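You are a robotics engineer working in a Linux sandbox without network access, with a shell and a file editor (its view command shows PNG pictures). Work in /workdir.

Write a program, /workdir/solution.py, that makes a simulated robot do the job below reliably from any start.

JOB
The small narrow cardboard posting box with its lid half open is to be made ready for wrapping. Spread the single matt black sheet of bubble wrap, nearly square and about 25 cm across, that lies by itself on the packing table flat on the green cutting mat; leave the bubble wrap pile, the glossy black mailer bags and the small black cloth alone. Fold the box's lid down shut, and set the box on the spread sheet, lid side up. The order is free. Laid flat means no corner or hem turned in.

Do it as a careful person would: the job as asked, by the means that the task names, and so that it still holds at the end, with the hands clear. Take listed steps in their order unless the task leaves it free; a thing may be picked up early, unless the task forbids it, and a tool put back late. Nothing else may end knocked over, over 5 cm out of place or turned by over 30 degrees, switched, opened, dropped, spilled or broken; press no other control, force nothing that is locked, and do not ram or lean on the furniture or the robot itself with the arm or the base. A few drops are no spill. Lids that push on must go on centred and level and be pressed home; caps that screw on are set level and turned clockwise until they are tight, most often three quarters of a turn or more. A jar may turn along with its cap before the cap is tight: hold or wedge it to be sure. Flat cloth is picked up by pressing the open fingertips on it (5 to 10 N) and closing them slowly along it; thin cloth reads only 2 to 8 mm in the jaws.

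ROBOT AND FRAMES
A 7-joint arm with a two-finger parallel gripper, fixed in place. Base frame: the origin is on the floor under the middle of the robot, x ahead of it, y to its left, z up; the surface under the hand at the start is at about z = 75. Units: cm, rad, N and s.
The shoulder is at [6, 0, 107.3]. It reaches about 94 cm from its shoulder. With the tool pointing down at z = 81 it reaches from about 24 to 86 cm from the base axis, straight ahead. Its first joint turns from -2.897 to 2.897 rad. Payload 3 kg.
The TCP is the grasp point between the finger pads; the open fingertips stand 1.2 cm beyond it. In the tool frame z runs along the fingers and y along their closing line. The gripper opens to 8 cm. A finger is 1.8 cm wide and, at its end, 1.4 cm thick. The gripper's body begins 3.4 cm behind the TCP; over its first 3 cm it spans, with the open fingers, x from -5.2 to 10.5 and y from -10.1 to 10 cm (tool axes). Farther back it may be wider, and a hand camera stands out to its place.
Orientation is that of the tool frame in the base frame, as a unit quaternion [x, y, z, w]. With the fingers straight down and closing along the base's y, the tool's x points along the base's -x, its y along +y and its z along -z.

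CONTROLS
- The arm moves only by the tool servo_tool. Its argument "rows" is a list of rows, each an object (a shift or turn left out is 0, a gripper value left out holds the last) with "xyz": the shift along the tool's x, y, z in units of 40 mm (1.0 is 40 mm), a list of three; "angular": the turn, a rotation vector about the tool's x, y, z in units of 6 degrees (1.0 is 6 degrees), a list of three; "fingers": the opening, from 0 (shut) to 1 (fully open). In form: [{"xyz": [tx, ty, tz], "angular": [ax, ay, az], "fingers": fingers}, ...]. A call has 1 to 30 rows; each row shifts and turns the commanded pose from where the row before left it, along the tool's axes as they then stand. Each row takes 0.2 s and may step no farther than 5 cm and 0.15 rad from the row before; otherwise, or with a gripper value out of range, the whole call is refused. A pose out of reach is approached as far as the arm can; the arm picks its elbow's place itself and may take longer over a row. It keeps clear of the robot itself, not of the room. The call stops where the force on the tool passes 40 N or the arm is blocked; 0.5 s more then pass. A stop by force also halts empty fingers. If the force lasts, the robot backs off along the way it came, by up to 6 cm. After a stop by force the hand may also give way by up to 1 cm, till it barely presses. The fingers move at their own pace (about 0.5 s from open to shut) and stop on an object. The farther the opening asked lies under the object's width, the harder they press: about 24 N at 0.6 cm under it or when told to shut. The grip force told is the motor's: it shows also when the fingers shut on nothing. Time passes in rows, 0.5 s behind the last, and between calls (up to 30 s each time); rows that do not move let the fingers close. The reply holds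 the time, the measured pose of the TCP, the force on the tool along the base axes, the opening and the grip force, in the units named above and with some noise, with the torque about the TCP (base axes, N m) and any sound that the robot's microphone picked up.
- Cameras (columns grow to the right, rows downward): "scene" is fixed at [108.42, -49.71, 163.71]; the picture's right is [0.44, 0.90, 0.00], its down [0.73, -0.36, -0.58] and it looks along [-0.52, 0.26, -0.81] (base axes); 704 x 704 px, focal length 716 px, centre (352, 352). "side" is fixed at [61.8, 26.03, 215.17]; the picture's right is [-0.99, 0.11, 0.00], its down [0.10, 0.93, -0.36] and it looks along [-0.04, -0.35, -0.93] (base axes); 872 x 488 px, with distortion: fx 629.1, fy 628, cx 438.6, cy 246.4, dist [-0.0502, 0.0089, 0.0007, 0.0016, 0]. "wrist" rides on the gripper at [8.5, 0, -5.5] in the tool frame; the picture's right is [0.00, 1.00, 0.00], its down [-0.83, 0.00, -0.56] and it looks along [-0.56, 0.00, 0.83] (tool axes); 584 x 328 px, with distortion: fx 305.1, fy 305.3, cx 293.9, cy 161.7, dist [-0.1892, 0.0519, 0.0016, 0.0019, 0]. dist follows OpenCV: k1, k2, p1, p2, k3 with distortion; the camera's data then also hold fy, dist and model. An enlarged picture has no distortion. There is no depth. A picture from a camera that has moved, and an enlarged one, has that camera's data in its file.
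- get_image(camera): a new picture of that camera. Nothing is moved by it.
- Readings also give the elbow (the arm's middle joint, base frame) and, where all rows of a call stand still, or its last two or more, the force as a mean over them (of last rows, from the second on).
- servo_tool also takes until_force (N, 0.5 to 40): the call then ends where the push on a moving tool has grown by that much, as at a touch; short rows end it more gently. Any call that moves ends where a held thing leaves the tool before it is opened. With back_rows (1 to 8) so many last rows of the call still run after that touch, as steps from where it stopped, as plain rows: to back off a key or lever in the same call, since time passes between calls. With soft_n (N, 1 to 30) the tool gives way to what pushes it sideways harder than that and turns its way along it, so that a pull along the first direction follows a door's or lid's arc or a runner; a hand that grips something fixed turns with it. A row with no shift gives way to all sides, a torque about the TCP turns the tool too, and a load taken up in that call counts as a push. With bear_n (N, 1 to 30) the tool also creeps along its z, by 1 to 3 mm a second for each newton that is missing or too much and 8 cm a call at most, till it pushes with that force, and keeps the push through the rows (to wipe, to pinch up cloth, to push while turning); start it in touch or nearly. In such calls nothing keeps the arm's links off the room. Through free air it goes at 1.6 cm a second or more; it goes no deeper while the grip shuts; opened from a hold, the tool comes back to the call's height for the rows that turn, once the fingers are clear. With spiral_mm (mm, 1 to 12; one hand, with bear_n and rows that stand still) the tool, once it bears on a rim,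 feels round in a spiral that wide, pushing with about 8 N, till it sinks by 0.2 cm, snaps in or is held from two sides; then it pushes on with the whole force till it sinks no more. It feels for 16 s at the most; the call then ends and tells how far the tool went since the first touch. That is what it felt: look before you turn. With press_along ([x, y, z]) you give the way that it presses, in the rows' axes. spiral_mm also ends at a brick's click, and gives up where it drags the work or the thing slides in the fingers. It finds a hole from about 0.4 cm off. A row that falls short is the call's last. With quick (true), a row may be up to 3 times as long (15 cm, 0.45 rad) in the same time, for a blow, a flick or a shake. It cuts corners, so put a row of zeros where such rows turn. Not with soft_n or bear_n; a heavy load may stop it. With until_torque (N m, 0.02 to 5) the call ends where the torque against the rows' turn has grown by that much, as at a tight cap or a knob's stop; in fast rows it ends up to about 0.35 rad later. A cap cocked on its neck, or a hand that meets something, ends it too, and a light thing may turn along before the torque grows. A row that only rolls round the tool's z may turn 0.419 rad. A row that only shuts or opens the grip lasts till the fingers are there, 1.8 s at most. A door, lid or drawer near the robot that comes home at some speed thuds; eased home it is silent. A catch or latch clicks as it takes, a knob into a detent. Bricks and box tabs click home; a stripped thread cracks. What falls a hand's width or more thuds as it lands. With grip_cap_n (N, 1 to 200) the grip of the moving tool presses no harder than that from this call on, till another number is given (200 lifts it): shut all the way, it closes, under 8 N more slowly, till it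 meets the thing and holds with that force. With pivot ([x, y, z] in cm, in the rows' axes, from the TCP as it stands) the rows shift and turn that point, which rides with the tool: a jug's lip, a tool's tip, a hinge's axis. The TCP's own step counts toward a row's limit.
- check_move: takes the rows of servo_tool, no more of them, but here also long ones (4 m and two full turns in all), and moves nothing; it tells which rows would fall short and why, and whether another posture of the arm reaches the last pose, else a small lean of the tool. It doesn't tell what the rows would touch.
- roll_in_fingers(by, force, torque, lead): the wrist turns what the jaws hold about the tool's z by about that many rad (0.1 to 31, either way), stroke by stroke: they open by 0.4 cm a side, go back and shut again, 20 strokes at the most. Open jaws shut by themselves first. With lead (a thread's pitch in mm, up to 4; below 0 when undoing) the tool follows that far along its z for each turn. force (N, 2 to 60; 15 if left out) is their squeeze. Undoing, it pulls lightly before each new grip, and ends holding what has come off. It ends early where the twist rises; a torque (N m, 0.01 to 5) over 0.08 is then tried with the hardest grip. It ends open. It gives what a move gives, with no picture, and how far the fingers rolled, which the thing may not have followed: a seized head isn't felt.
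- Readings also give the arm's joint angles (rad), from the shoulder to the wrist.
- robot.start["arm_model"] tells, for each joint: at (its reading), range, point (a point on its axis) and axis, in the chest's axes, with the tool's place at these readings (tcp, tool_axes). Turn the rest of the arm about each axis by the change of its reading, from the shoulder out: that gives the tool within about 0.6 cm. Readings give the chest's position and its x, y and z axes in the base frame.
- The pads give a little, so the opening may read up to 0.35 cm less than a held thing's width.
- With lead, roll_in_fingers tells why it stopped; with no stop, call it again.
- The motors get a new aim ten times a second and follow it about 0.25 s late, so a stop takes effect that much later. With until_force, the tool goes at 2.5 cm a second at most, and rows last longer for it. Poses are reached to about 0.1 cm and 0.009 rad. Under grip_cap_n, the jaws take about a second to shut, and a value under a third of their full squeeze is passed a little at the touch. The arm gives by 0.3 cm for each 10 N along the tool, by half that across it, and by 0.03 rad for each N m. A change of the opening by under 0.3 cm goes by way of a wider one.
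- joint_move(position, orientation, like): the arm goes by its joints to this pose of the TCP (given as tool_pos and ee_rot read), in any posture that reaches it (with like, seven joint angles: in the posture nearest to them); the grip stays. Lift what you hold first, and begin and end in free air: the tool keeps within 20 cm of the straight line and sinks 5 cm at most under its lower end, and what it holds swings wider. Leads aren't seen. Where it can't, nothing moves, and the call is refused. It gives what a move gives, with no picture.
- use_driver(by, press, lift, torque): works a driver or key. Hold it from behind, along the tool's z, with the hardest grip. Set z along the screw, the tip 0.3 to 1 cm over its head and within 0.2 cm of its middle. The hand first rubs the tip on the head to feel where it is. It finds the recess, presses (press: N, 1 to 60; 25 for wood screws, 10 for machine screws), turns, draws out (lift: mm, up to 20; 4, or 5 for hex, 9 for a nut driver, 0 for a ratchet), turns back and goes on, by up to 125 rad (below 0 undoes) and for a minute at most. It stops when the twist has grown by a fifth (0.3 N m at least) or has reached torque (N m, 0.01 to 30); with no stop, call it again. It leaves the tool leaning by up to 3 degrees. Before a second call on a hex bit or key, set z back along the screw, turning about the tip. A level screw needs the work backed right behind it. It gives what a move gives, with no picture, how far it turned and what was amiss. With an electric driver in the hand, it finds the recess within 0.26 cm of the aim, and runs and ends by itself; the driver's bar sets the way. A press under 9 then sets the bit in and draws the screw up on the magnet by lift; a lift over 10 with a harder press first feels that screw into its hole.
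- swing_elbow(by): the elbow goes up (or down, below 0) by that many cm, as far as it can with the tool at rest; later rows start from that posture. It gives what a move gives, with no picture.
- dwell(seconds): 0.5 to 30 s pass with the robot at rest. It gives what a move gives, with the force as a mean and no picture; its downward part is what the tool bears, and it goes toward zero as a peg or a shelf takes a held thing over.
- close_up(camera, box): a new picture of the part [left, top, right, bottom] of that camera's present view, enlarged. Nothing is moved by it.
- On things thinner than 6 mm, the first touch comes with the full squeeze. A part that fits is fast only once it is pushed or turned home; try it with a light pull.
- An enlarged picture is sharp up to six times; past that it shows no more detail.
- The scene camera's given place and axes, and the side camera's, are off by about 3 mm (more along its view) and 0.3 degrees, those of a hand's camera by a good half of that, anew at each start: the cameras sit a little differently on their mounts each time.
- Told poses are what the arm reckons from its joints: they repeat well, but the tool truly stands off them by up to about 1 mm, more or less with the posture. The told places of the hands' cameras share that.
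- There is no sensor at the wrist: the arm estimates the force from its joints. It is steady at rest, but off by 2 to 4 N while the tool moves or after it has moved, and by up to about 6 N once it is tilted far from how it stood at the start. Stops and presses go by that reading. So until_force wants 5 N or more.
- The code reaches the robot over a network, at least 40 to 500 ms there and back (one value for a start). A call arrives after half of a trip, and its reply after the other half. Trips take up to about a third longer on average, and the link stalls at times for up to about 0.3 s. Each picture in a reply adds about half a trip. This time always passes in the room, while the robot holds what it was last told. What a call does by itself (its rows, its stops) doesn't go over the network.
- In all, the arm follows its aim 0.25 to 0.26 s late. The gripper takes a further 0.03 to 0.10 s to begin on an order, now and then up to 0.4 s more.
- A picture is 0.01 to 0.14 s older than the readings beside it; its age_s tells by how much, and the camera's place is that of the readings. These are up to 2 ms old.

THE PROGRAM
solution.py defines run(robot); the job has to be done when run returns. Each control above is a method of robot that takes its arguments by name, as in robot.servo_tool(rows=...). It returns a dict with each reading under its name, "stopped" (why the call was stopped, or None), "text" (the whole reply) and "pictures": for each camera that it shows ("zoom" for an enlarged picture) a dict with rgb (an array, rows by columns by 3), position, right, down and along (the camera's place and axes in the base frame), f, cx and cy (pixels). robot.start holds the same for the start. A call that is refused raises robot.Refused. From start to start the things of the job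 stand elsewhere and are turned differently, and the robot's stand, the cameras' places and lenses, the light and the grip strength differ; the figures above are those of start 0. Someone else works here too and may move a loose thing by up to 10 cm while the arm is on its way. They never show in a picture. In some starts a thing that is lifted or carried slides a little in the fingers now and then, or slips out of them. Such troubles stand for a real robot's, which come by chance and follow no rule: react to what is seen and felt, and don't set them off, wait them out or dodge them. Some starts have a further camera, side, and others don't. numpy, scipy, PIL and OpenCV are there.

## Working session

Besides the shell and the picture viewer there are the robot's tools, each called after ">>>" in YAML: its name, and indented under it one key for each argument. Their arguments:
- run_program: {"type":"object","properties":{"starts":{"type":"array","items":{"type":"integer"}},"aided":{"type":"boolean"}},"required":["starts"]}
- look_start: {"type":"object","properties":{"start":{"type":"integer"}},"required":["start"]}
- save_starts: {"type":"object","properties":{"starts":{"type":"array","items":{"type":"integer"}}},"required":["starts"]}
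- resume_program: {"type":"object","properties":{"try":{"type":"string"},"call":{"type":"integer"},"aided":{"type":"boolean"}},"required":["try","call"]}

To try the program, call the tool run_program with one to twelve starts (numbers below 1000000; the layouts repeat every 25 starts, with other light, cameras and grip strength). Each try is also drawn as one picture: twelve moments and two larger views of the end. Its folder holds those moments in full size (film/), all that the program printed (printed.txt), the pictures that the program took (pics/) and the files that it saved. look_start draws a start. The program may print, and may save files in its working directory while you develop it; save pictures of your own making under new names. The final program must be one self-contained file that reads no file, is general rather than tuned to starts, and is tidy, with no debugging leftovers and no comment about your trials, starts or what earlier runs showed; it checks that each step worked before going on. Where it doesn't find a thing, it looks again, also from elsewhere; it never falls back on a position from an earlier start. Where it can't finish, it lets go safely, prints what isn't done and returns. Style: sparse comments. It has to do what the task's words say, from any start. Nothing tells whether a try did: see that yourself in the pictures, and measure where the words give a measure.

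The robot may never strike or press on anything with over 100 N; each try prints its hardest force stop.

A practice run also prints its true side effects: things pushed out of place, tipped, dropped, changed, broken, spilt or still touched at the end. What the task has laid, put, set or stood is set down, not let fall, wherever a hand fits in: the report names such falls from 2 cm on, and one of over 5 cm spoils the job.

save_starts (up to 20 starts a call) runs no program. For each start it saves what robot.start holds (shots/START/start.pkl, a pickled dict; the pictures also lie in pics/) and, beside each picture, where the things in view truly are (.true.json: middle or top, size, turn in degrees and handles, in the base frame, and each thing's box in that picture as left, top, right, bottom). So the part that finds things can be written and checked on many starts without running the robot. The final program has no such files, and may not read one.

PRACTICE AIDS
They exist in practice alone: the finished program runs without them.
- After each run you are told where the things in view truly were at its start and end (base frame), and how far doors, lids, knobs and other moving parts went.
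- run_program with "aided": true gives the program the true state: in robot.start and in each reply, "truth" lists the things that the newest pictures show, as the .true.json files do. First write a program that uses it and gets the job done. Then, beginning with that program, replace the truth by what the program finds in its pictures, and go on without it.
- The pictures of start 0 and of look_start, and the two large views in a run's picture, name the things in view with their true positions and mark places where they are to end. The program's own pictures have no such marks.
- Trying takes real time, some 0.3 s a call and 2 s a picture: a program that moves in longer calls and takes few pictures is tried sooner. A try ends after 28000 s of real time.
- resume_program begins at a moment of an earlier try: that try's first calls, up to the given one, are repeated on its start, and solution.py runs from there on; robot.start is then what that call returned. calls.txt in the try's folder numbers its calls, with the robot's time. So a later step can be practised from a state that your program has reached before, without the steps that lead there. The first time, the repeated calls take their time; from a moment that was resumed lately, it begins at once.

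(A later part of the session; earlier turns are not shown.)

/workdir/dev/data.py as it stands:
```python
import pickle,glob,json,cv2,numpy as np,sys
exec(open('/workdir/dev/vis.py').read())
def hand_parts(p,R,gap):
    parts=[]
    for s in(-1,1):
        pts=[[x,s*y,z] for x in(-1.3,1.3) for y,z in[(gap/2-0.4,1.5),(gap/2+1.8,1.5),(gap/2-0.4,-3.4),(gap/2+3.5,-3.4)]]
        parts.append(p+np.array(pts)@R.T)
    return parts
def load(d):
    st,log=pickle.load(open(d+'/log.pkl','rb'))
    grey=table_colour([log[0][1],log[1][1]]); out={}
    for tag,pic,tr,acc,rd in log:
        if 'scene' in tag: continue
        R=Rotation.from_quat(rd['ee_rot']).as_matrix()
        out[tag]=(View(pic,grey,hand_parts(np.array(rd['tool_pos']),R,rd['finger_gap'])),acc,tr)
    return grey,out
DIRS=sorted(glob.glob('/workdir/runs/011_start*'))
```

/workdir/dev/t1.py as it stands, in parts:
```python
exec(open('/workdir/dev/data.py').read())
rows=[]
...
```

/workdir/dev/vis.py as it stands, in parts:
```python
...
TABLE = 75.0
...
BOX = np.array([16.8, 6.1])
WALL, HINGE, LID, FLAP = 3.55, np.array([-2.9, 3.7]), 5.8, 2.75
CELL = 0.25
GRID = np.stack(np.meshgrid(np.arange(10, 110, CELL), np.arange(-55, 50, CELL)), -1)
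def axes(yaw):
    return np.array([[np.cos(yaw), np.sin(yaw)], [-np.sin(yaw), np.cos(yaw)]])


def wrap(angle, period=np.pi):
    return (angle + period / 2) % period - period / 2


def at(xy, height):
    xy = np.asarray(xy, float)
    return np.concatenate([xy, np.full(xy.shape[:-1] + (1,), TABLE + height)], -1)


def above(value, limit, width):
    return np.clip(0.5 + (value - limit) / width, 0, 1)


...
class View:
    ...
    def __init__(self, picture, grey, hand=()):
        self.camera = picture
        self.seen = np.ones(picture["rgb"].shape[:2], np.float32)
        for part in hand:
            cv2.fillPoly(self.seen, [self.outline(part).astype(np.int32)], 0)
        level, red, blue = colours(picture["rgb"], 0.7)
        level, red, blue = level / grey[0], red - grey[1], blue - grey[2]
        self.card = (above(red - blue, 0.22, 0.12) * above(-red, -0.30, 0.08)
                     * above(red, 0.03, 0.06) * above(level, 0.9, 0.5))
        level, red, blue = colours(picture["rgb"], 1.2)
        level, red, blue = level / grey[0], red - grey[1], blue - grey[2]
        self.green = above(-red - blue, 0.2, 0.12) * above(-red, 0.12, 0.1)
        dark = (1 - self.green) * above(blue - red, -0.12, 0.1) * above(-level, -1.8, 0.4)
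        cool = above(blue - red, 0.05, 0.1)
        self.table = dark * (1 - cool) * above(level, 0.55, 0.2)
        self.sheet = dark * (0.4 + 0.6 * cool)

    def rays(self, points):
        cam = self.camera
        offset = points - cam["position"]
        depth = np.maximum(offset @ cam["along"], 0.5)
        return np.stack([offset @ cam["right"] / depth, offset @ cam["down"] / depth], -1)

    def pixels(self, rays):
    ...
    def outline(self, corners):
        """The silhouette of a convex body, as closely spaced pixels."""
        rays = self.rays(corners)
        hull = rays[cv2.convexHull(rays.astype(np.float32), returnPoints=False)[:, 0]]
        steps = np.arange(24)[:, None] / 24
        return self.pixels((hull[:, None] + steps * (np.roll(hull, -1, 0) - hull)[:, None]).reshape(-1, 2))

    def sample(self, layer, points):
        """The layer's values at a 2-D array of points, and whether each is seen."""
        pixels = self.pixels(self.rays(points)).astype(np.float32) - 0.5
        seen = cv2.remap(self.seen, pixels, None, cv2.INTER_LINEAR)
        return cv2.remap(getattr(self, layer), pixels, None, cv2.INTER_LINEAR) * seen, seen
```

View /workdir/pics/m.png

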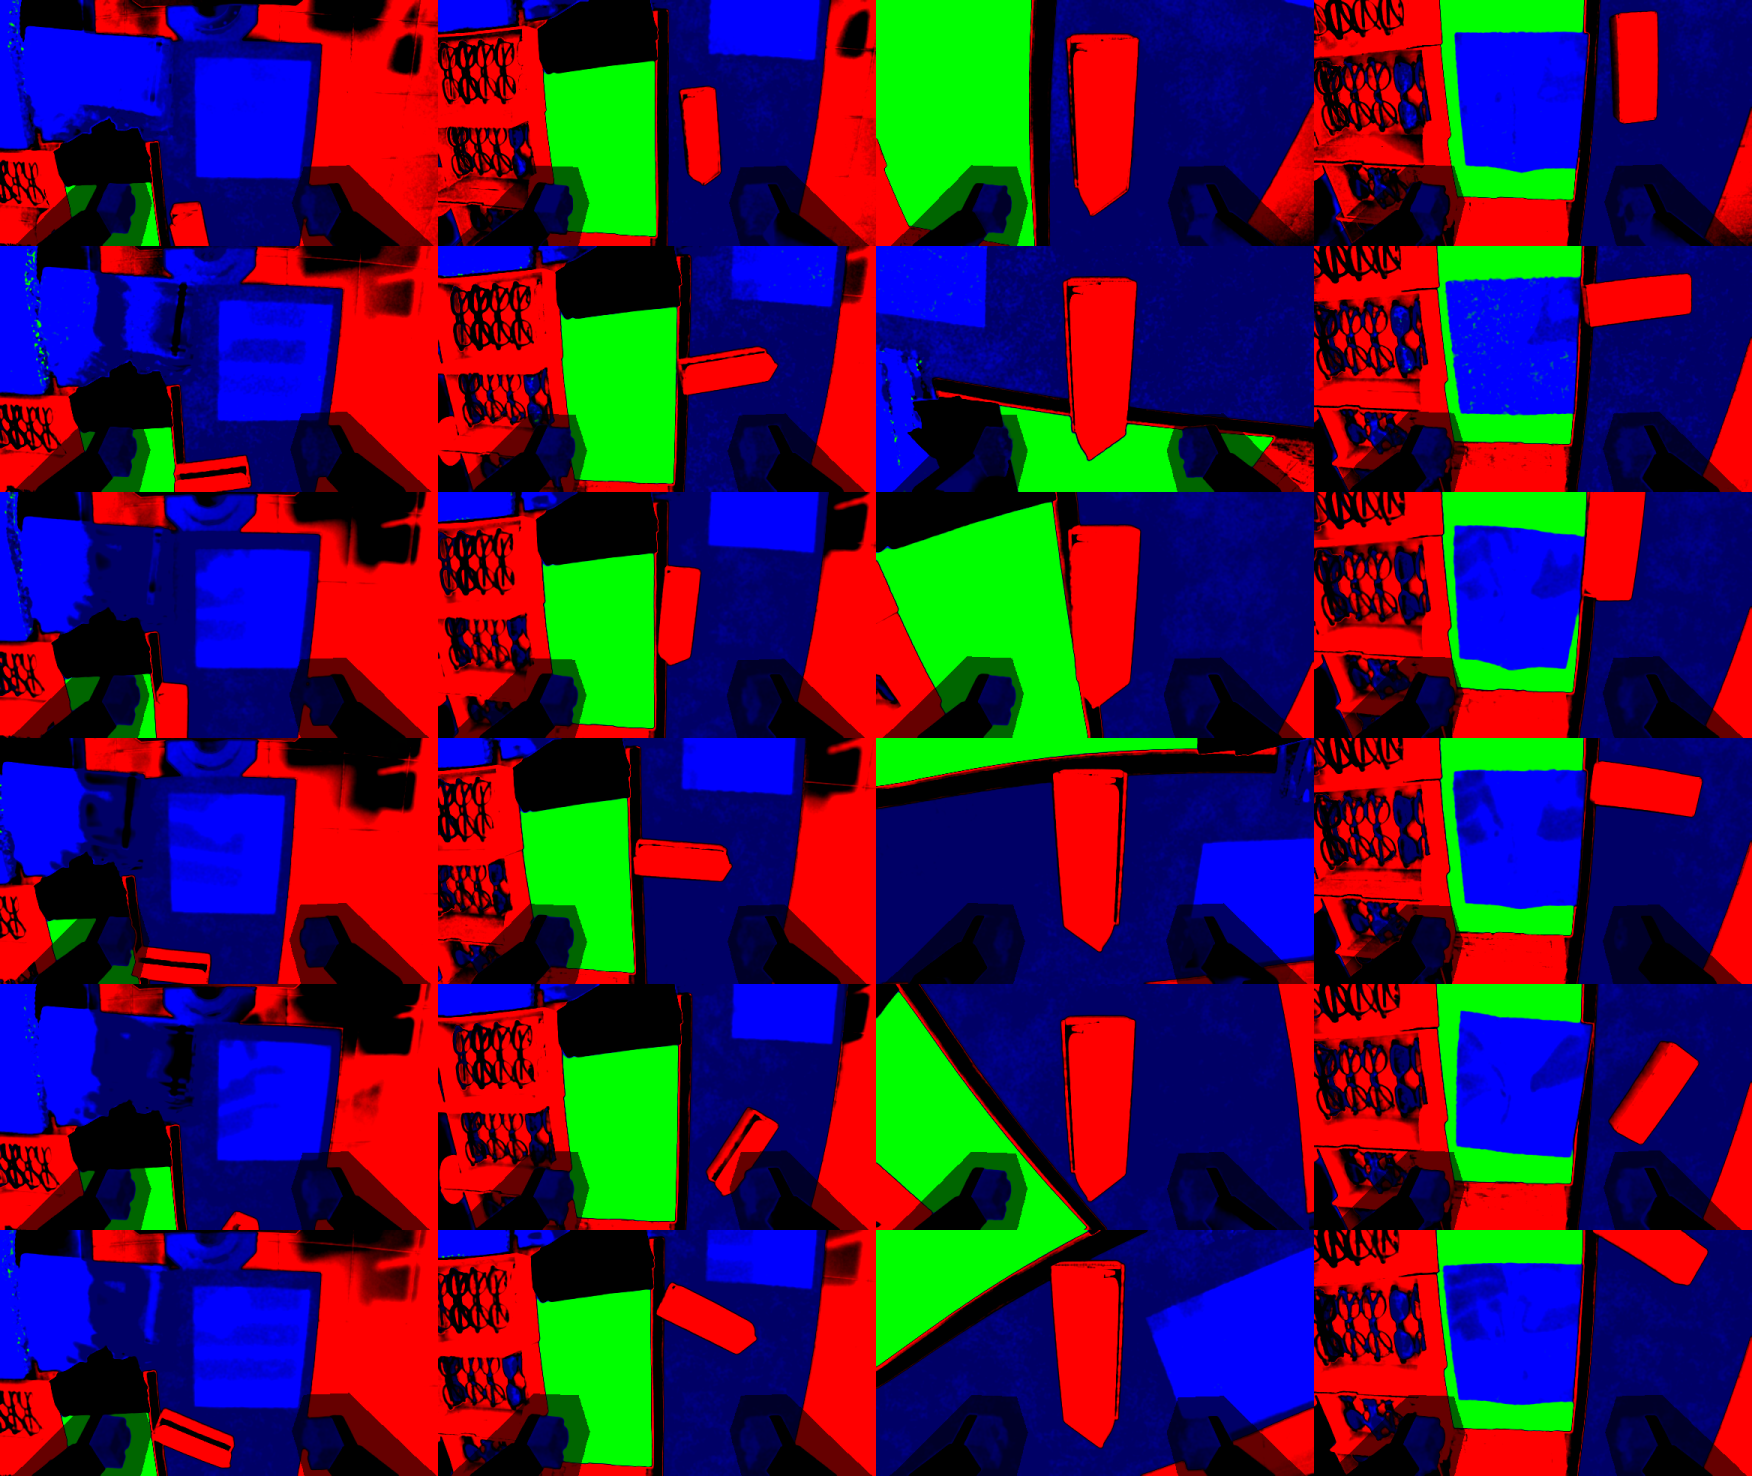

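```bash
cd /workdir && python - <<'EOF'
s=open('dev/vis.py').read()
s=s.replace("""        self.green = above(-red - blue, 0.2, 0.12) * above(-red, 0.12, 0.1)
        dark = (1 - self.green) * above(blue - red, -0.12, 0.1) * above(-level, -1.8, 0.4)
        cool = above(blue - red, 0.05, 0.1)
        self.table = dark * (1 - cool) * above(level, 0.55, 0.2)
        self.sheet = dark * (0.4 + 0.6 * cool)
""","""        self.green = above(-red - blue, 0.24, 0.12) * above(-red, 0.12, 0.1) * above(level, 0.55, 0.3)
        self.dark = (1 - self.green) * above(blue - red, -0.12, 0.1) * above(-level, -1.8, 0.4)
        self.sheet = self.dark * above(blue - red, 0.045, 0.09)
        self.table = (self.dark - self.sheet) * above(level, 0.55, 0.2)
        self.bare = np.minimum(self.table + self.green + above(red, 0.3, 0.08), 1)
        self.other = 1 - self.card
""")
s+='''
    def fit(self, layer, shape, guess, scales):
        """Vary shape(parameters) till its silhouette covers the layer best; also gives the gain."""
        weight = (2 * getattr(self, layer) - 1) * self.seen
        sums = np.pad(np.cumsum(weight, 1), ((1, 1), (1, 0)))

        def loss(step):
            edge = self.outline(shape(guess + step * scales))
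            ahead = np.roll(edge, -1, 0)
            x, y = (edge + ahead).T / 2
            return -map_coordinates(sums, [y + 0.5, x], order=1, mode="nearest") @ (ahead - edge)[:, 1]

        step = np.zeros(len(guess))
        for size in (1.0, 0.4):
            simplex = step + size * np.vstack([0 * step, np.eye(len(step))])
            best = minimize(loss, step, method="Nelder-Mead",
                            options={"initial_simplex": simplex, "xatol": 0.02, "fatol": 0.5})
            step = best.x
        return guess + step * scales, -best.fun

    def match(self, layer, corners):
        """The layer's mean inside a silhouette and just round it, and the share of it in sight."""
        edge = self.outline(corners)
        inside = cv2.fillPoly(np.zeros_like(self.seen), [edge.astype(np.int32)], 1)
        rim = cv2.dilate(inside, np.ones((13, 13))) - inside
        means = [(getattr(self, layer) * self.seen * m).sum() / max((self.seen * m).sum(), 1) for m in (inside, rim)]
        return means[0], means[1], (inside * self.seen).sum() / cv2.contourArea(edge.astype(np.float32))


@dataclass
class Patch:
    """A rectangle lying on the table."""
    centre: np.ndarray
    yaw: float
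    size: np.ndarray

    def corners(self):
        return self.centre + np.array([[1, 1], [-1, 1], [-1, -1], [1, -1]]) * self.size / 2 @ axes(self.yaw)

    def distance(self, xy):
        return (np.abs((xy - self.centre) @ axes(self.yaw).T) - self.size / 2).max(-1)


@dataclass
class Box:
    """The posting box. facing points to its front wall; lid is the lid's rise, flap the tuck flap's bend."""
    centre: np.ndarray
    facing: float
    lid: float
    flap: float

    @property
    def front(self):
        return np.append(axes(self.facing)[0], 0)

    @property
    def footprint(self):
        return Patch(self.centre, wrap(self.facing + np.pi / 2), BOX)

    def corners(self):
        rim = HINGE + LID * axes(self.lid)[0]
        tip = rim + FLAP * axes(self.lid - self.flap)[0]
        side, end = BOX[1] / 2, BOX[0] / 2
        half = np.array([[-side, end, 0], [side, end, 0], [-side, end, HINGE[1]], [side, end, WALL],
                         [rim[0], end - 0.1, rim[1]], [tip[0], end - 1.2, tip[1]]])
        local = np.vstack([half, half * [1, -1, 1]])
        return np.column_stack([self.centre + local[:, :2] @ axes(self.facing), TABLE + local[:, 2]])


def plan(views, layer, height=0.2):
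    """The layer as seen from straight above on GRID, and where it is seen at all."""
    total, seen = np.sum([view.sample(layer, at(GRID, height)) for view in views], 0)
    return total / np.maximum(seen, 1), np.minimum(seen, 1)


def search(views, layer, around, size, gap, height, allowed=True):
    """The rectangle that is most like one layer, with another all round it."""
    (inner, seen), (outer, _) = plan(views, layer, height), plan(views, around, height)
    span = np.arange(-22, 22.1, CELL)
    offsets = np.stack(np.meshgrid(span, span), -1)
    best, found = -1, None
    for yaw in np.radians(np.arange(-90, 90, 7.5)):
        distance = Patch(np.zeros(2), yaw, size).distance(offsets)
        score = -1
        for value, zone, least in ((inner, distance < 0, 0.8), (outer, np.abs(distance - gap - 1) < 1, 0.6)):
            kernel = zone.astype(np.float32) / zone.sum()
            mean, share = (cv2.filter2D(a, -1, kernel, borderType=cv2.BORDER_CONSTANT) for a in (value, seen))
            score = score + mean / np.maximum(share, least)
        score = np.where(allowed, score, -1)
        if score.max() > best:
            best, found = score.max(), Patch(GRID.reshape(-1, 2)[score.argmax()], yaw, size)
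    return found, best


def fit_patch(view, layer, patch):
    def build(p):
        return Patch(p[:2], p[2], p[3:])

    guess = np.r_[patch.centre, patch.yaw, patch.size]
    return build(view.fit(layer, lambda p: at(build(p).corners(), 0.2), guess, np.array([1, 1, 0.06, 1, 1]))[0])


def fit_box(view, centre, yaw):
    """Fit the box, tried both ways round, near a rough place; None if it is not there."""
    def build(p):
        return Box(p[:2], p[2], np.clip(p[3], 0, 1.8), np.clip(p[4], 0.2, 1.85))

    scales = np.array([0.7, 0.7, 0.06, 0.15, 0.2])
    fits = [view.fit("card", lambda p: build(p).corners(), np.r_[centre, yaw + side, lid, 1.5], scales)
            for side in (-np.pi / 2, np.pi / 2) for lid in (0.1, 0.8)]
    box = build(max(fits, key=lambda fit: fit[1])[0])
    return box, view.match("card", box.corners())
'''
open('dev/vis.py','w').write(s)
d=open('dev/data.py').read()
d=d.replace("for x in(-1.3,1.3) for y,z in[(gap/2-0.4,1.5),(gap/2+1.8,1.5),(gap/2-0.4,-3.4),(gap/2+3.5,-3.4)]","for x in(-1.15,1.15) for y,z in[(gap/2-0.3,1.3),(gap/2+1.4,1.3),(gap/2-0.3,-3.4),(gap/2+2.6,-3.4)]")
d+='''
def truebox(acc):
    z=np.array([0,0,1.]); l=acc['posting box lid']; ax=np.array(l['axis']); pv=np.array(l['pivot']); d=np.array(l['centre'])-pv
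    v=np.cross(ax,z); v/=np.linalg.norm(v); v=v if v@d>0 else -v
    c=np.array(l['centre']); c=c+v*((pv-c)@v+2.9)
    return c[:2],np.arctan2(v[1],v[0]),90-l['now'],acc.get('tuck flap',{}).get('now')
def truesheet(acc):
    k=np.array(acc['bubble wrap sheet']['own_corners'])[:,:2]; e=k[0]-k[1]+k[3]-k[2]
    return k.mean(0),np.arctan2(e[1],e[0]),np.linalg.norm(e)/2,np.linalg.norm(k[0]-k[3]+k[1]-k[2])/2
'''
open('dev/data.py','w').write(d)
EOF
cat > dev/t2.py <<'EOF'
exec(open('/workdir/dev/data.py').read())
import time
np.set_printoptions(precision=2,suppress=True)
for d in DIRS:
    grey,V=load(d); print(d)
    for t in ['survey1','open_front','open_top','prepinch','folded_top','shut_top','pregrasp','set_top','end']:
        v,acc,_=V[t]; t0=time.time()
        p,sc=search([v],'card','other',np.array([15,5.]),2.5,3.5); t1=time.time()
        b,m=fit_box(v,p.centre,p.yaw); c,f,lid,flap=truebox(acc)
        print('%-11s coarse %.2f d=%.1f | dv,du %s dyaw %6.1f lid %5.1f/%5.1f flap %5.1f/%s match %s  %.1f %.1f'%(t,sc,np.linalg.norm(p.centre-c),axes(f)@(b.centre-c),np.degrees(wrap(b.facing-f,2*np.pi)),np.degrees(b.lid),lid,np.degrees(b.flap),flap,np.array(m),t1-t0,time.time()-t1))
EOF
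python dev/t2.py
```

```text
/workdir/runs/011_start1
survey1     coarse 1.00 d=1.1 | dv,du [-0.35  0.44] dyaw    0.8 lid  45.5/ 44.4 flap 102.8/90.0 match [0.94 0.03 1.03]  0.9 0.2
open_front  coarse 1.00 d=1.0 | dv,du [-0.27  0.35] dyaw    0.3 lid  54.3/ 44.4 flap 100.6/90.0 match [0.72 0.08 0.91]  0.9 0.2
open_top    coarse 0.98 d=1.5 | dv,du [-0.04  0.12] dyaw    0.5 lid  49.1/ 44.4 flap  88.6/90.0 match [0.97 0.01 1.02]  0.9 0.3
prepinch    coarse 0.91 d=2.7 | dv,du [-0.02 -1.24] dyaw    1.1 lid  50.5/ 44.4 flap 105.4/90.0 match [0.99 0.19 0.77]  0.9 0.4
folded_top  coarse 0.97 d=1.4 | dv,du [0.04 0.19] dyaw    0.6 lid  45.7/ 42.9 flap 106.0/105.0 match [0.94 0.04 1.02]  0.8 0.2
shut_top    coarse 1.00 d=1.2 | dv,du [-0.  0.] dyaw    0.3 lid   6.8/  0.0 flap 106.0/105.0 match [0.98 0.03 1.02]  0.8 0.4
pregrasp    coarse 1.00 d=0.3 | dv,du [ 0.14 -0.27] dyaw -179.3 lid   8.7/  0.0 flap 100.1/105.0 match [0.95 0.01 0.88]  0.8 0.3
set_top     coarse 1.00 d=0.7 | dv,du [-0.01  0.14] dyaw    0.2 lid  10.5/  0.0 flap  87.3/105.0 match [0.98 0.07 1.02]  0.8 0.2
end         coarse 1.00 d=0.7 | dv,du [-0.01  0.03] dyaw -179.9 lid  17.8/  0.0 flap  97.4/104.9 match [0.97 0.03 1.03]  0.8 0.2
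/workdir/runs/011_start13
survey1     coarse 0.98 d=0.3 | dv,du [-0.02  0.12] dyaw    0.4 lid  48.3/ 44.4 flap 106.0/90.0 match [0.92 0.04 1.03]  0.9 0.2
open_front  coarse 0.98 d=0.5 | dv,du [ 0.09 -0.33] dyaw    0.3 lid   0.1/ 44.4 flap  95.2/90.0 match [0.85 0.03 0.99]  0.8 0.3
open_top    coarse 0.97 d=1.3 | dv,du [ 0.09 -0.05] dyaw    0.1 lid  46.4/ 44.4 flap  91.5/90.0 match [0.96 0.02 1.02]  0.8 0.2
prepinch    coarse 0.91 d=3.1 | dv,du [1.11 0.71] dyaw    0.2 lid  13.1/ 44.4 flap  72.7/90.0 match [1.   0.28 0.96]  0.8 0.3
folded_top  coarse 0.97 d=1.4 | dv,du [0.12 0.01] dyaw    0.1 lid  37.6/ 41.9 flap  99.1/105.0 match [0.94 0.06 1.02]  0.9 0.2
shut_top    coarse 0.99 d=0.8 | dv,du [ 0.18 -0.01] dyaw   -0.2 lid   0.0/  0.0 flap  95.2/105.0 match [0.99 0.06 1.02]  0.9 0.3
pregrasp    coarse 1.00 d=0.3 | dv,du [ 0.05 -0.27] dyaw -178.7 lid   0.0/  0.0 flap 104.9/105.0 match [0.98 0.11 0.88]  0.8 0.3
set_top     coarse 1.00 d=0.7 | dv,du [0.19 0.01] dyaw -179.8 lid   9.2/  0.0 flap  85.0/104.9 match [0.98 0.05 1.02]  0.9 0.4
end         coarse 1.00 d=1.2 | dv,du [0.2  0.09] dyaw -179.6 lid  12.4/  0.0 flap  93.8/104.9 match [0.98 0.02 1.03]  0.9 0.2
/workdir/runs/011_start18
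survey1     coarse 0.99 d=0.5 | dv,du [-0.42 -0.21] dyaw    0.4 lid  37.5/ 44.4 flap  87.0/90.0 match [0.96 0.11 1.03]  0.9 0.2
open_front  coarse 0.95 d=1.0 | dv,du [-0.13  0.25] dyaw  179.8 lid   5.2/ 44.4 flap  99.5/90.0 match [0.88 0.08 0.96]  0.8 0.3
open_top    coarse 0.97 d=1.6 | dv,du [-0.09  0.06] dyaw   -0.7 lid  50.8/ 44.4 flap  98.3/90.0 match [0.98 0.23 1.01]  0.9 0.2
prepinch    coarse 0.92 d=2.7 | dv,du [-0.17 -2.03] dyaw -179.0 lid  61.3/ 44.4 flap 106.0/90.0 match [0.99 0.14 0.69]  0.9 0.3
folded_top  coarse 0.97 d=1.5 | dv,du [-0.3   0.04] dyaw    0.4 lid  47.1/ 44.4 flap  95.7/101.3 match [0.97 0.05 1.01]  0.9 0.3
shut_top    coarse 0.99 d=0.3 | dv,du [-0.22  0.1 ] dyaw    0.3 lid  17.4/  8.8 flap  69.7/62.3 match [0.98 0.22 1.01]  0.9 0.3
pregrasp    coarse 0.99 d=0.7 | dv,du [-0.1   0.14] dyaw    0.2 lid  20.3/  8.8 flap  78.7/62.4 match [0.98 0.11 0.93]  1.0 0.4
set_top     coarse 1.00 d=0.8 | dv,du [2.36 0.28] dyaw -179.0 lid  10.4/  0.0 flap  11.5/105.0 match [0.98 0.21 1.01]  1.0 0.4
end         coarse 1.00 d=0.8 | dv,du [-0.33 -0.03] dyaw    0.7 lid  30.2/  0.0 flap  15.4/105.0 match [0.94 0.06 1.02]  1.0 0.5
/workdir/runs/011_start21
survey1     coarse 0.99 d=0.3 | dv,du [0.28 0.09] dyaw  179.8 lid  58.3/ 44.4 flap 100.8/90.0 match [0.94 0.05 1.03]  1.0 0.3
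open_front  coarse 0.97 d=1.1 | dv,du [0.07 0.03] dyaw   -0.5 lid  56.2/ 44.4 flap  96.9/90.0 match [0.88 0.05 0.92]  1.0 0.3
open_top    coarse 0.98 d=1.2 | dv,du [-0.03 -0.03] dyaw   -0.1 lid  43.6/ 44.4 flap  93.6/90.0 match [0.97 0.05 1.02]  0.9 0.3
prepinch    coarse 0.93 d=2.9 | dv,du [ 0.86 -0.18] dyaw  179.4 lid  54.2/ 44.4 flap 106.0/90.0 match [0.98 0.21 0.91]  1.0 0.4
folded_top  coarse 0.97 d=1.2 | dv,du [0.2  0.15] dyaw -179.8 lid  51.3/ 40.1 flap  92.3/105.0 match [0.91 0.04 1.02]  1.0 0.3
shut_top    coarse 1.00 d=0.6 | dv,du [0.02 0.11] dyaw -180.0 lid   2.8/  0.0 flap  88.0/105.0 match [0.99 0.03 1.02]  1.0 0.3
pregrasp    coarse 1.00 d=0.2 | dv,du [0.03 0.16] dyaw   -0.1 lid   3.6/  0.0 flap  90.3/105.0 match [0.97 0.   0.89]  1.0 0.4
set_top     coarse 1.00 d=0.9 | dv,du [-0.1   0.26] dyaw    0.1 lid  14.6/  0.0 flap  89.9/105.0 match [0.97 0.05 1.02]  1.0 0.3
end         coarse 1.00 d=1.3 | dv,du [-0.17  0.1 ] dyaw    0.3 lid  11.7/  0.0 flap  90.6/104.9 match [0.98 0.03 1.03]  1.0 0.3
/workdir/runs/011_start4
survey1     coarse 0.95 d=0.6 | dv,du [-0.04  0.01] dyaw    1.7 lid  44.0/ 44.4 flap 100.4/90.0 match [0.83 0.04 0.92]  1.0 0.3
open_front  coarse 0.99 d=0.8 | dv,du [ 0.18 -0.03] dyaw    0.1 lid  57.5/ 44.4 flap  97.7/90.0 match [0.83 0.02 0.91]  1.0 0.3
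open_top    coarse 0.97 d=1.4 | dv,du [ 0.26 -0.03] dyaw    0.1 lid  46.9/ 44.4 flap  90.6/90.0 match [0.97 0.03 1.01]  1.0 0.3
prepinch    coarse 0.89 d=2.7 | dv,du [0.3  0.21] dyaw -179.9 lid  61.1/ 44.4 flap 106.0/90.0 match [0.98 0.11 0.93]  1.0 0.5
folded_top  coarse 0.96 d=1.3 | dv,du [0.3  0.04] dyaw    0.1 lid  49.1/ 43.1 flap 105.5/105.0 match [0.95 0.13 1.02]  1.0 0.3
shut_top    coarse 0.99 d=0.7 | dv,du [0.25 0.07] dyaw   -0.4 lid   5.2/  0.0 flap 106.0/105.0 match [0.99 0.09 1.01]  1.0 0.3
pregrasp    coarse 0.98 d=0.5 | dv,du [ 0.2  -0.03] dyaw -179.7 lid   6.8/  0.0 flap  92.6/105.0 match [0.98 0.02 0.92]  1.0 0.5
set_top     coarse 1.00 d=1.0 | dv,du [0.34 0.02] dyaw  179.9 lid  13.9/  0.0 flap  88.0/105.0 match [0.98 0.05 1.02]  1.0 0.3
end         coarse 1.00 d=1.2 | dv,du [0.19 0.07] dyaw    0.1 lid  34.3/  0.0 flap  97.1/104.9 match [0.96 0.01 1.02]  1.0 0.3
/workdir/runs/011_start6
survey1     coarse 0.98 d=0.5 | dv,du [-0.29  0.14] dyaw   -0.0 lid  52.7/ 44.4 flap  72.8/90.0 match [0.97 0.03 1.03]  1.0 0.4
open_front  coarse 0.96 d=1.2 | dv,du [-0.42  0.06] dyaw   -0.2 lid  58.1/ 44.4 flap 103.2/90.0 match [0.84 0.04 0.91]  0.8 0.2
open_top    coarse 0.96 d=1.4 | dv,du [-0.37 -0.46] dyaw   -0.2 lid  45.5/ 44.4 flap  87.0/90.0 match [0.98 0.11 1.01]  1.0 0.4
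prepinch    coarse 0.91 d=2.5 | dv,du [-0.24 -0.76] dyaw   -0.3 lid  45.6/ 44.4 flap 105.5/90.0 match [0.98 0.09 0.98]  1.0 0.4
folded_top  coarse 0.96 d=1.5 | dv,du [-0.38  0.49] dyaw -178.3 lid  68.3/ 43.1 flap 106.0/105.0 match [0.93 0.17 1.02]  1.0 0.4
shut_top    coarse 0.99 d=0.8 | dv,du [-0.35  0.19] dyaw   -0.2 lid  12.8/  0.0 flap  87.9/105.0 match [0.98 0.04 1.02]  1.0 0.3
pregrasp    coarse 1.00 d=0.5 | dv,du [-0.16 -0.22] dyaw -180.0 lid  18.8/  0.0 flap 105.2/105.0 match [0.98 0.11 0.93]  1.0 0.6
set_top     coarse 1.00 d=1.3 | dv,du [-0.45  0.08] dyaw    0.2 lid  15.3/  0.0 flap  86.9/104.9 match [0.99 0.1  1.02]  1.0 0.3
end         coarse 1.00 d=1.1 | dv,du [-0.16  0.08] dyaw  179.9 lid  38.6/  0.0 flap  96.4/104.9 match [0.96 0.03 1.03]  1.0 0.3
```

```bash
cd /workdir && cat > dev/t3.py <<'EOF'
exec(open('/workdir/dev/data.py').read())
rows=[]
for d in [DIRS[0],DIRS[3]]:
    grey,V=load(d); r=[]
    for t in ['open_front','open_top','folded_top','shut_top']:
        v,acc,_=V[t]; c,f,lid,flap=truebox(acc); b=Box(c,f,np.radians(lid),np.radians(flap))
        px=v.pixels(v.rays(b.corners())); m=px.mean(0); x0=int(m[0]-70); y0=20
        im=cv2.resize(v.camera['rgb'][y0:y0+290,x0:x0+140],None,fx=3,fy=3,interpolation=cv2.INTER_CUBIC)
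        k=cv2.resize(v.card[y0:y0+290,x0:x0+140],None,fx=3,fy=3,interpolation=cv2.INTER_LINEAR)
        cs,_=cv2.findContours((k>0.5).astype(np.uint8),cv2.RETR_LIST,cv2.CHAIN_APPROX_NONE); cv2.drawContours(im,cs,-1,(255,0,0),1)
        cv2.polylines(im,[((v.outline(b.corners())-[x0,y0])*3).astype(np.int32)],True,(0,255,255),1)
        for p in px: cv2.circle(im,tuple(((p-[x0,y0])*3).astype(int)),3,(0,255,0),-1)
        r.append(im)
    rows.append(np.hstack(r))
cv2.imwrite('pics/m.png',np.vstack(rows)[...,::-1])
EOF
python dev/t3.py
```

```text
(no output)
```

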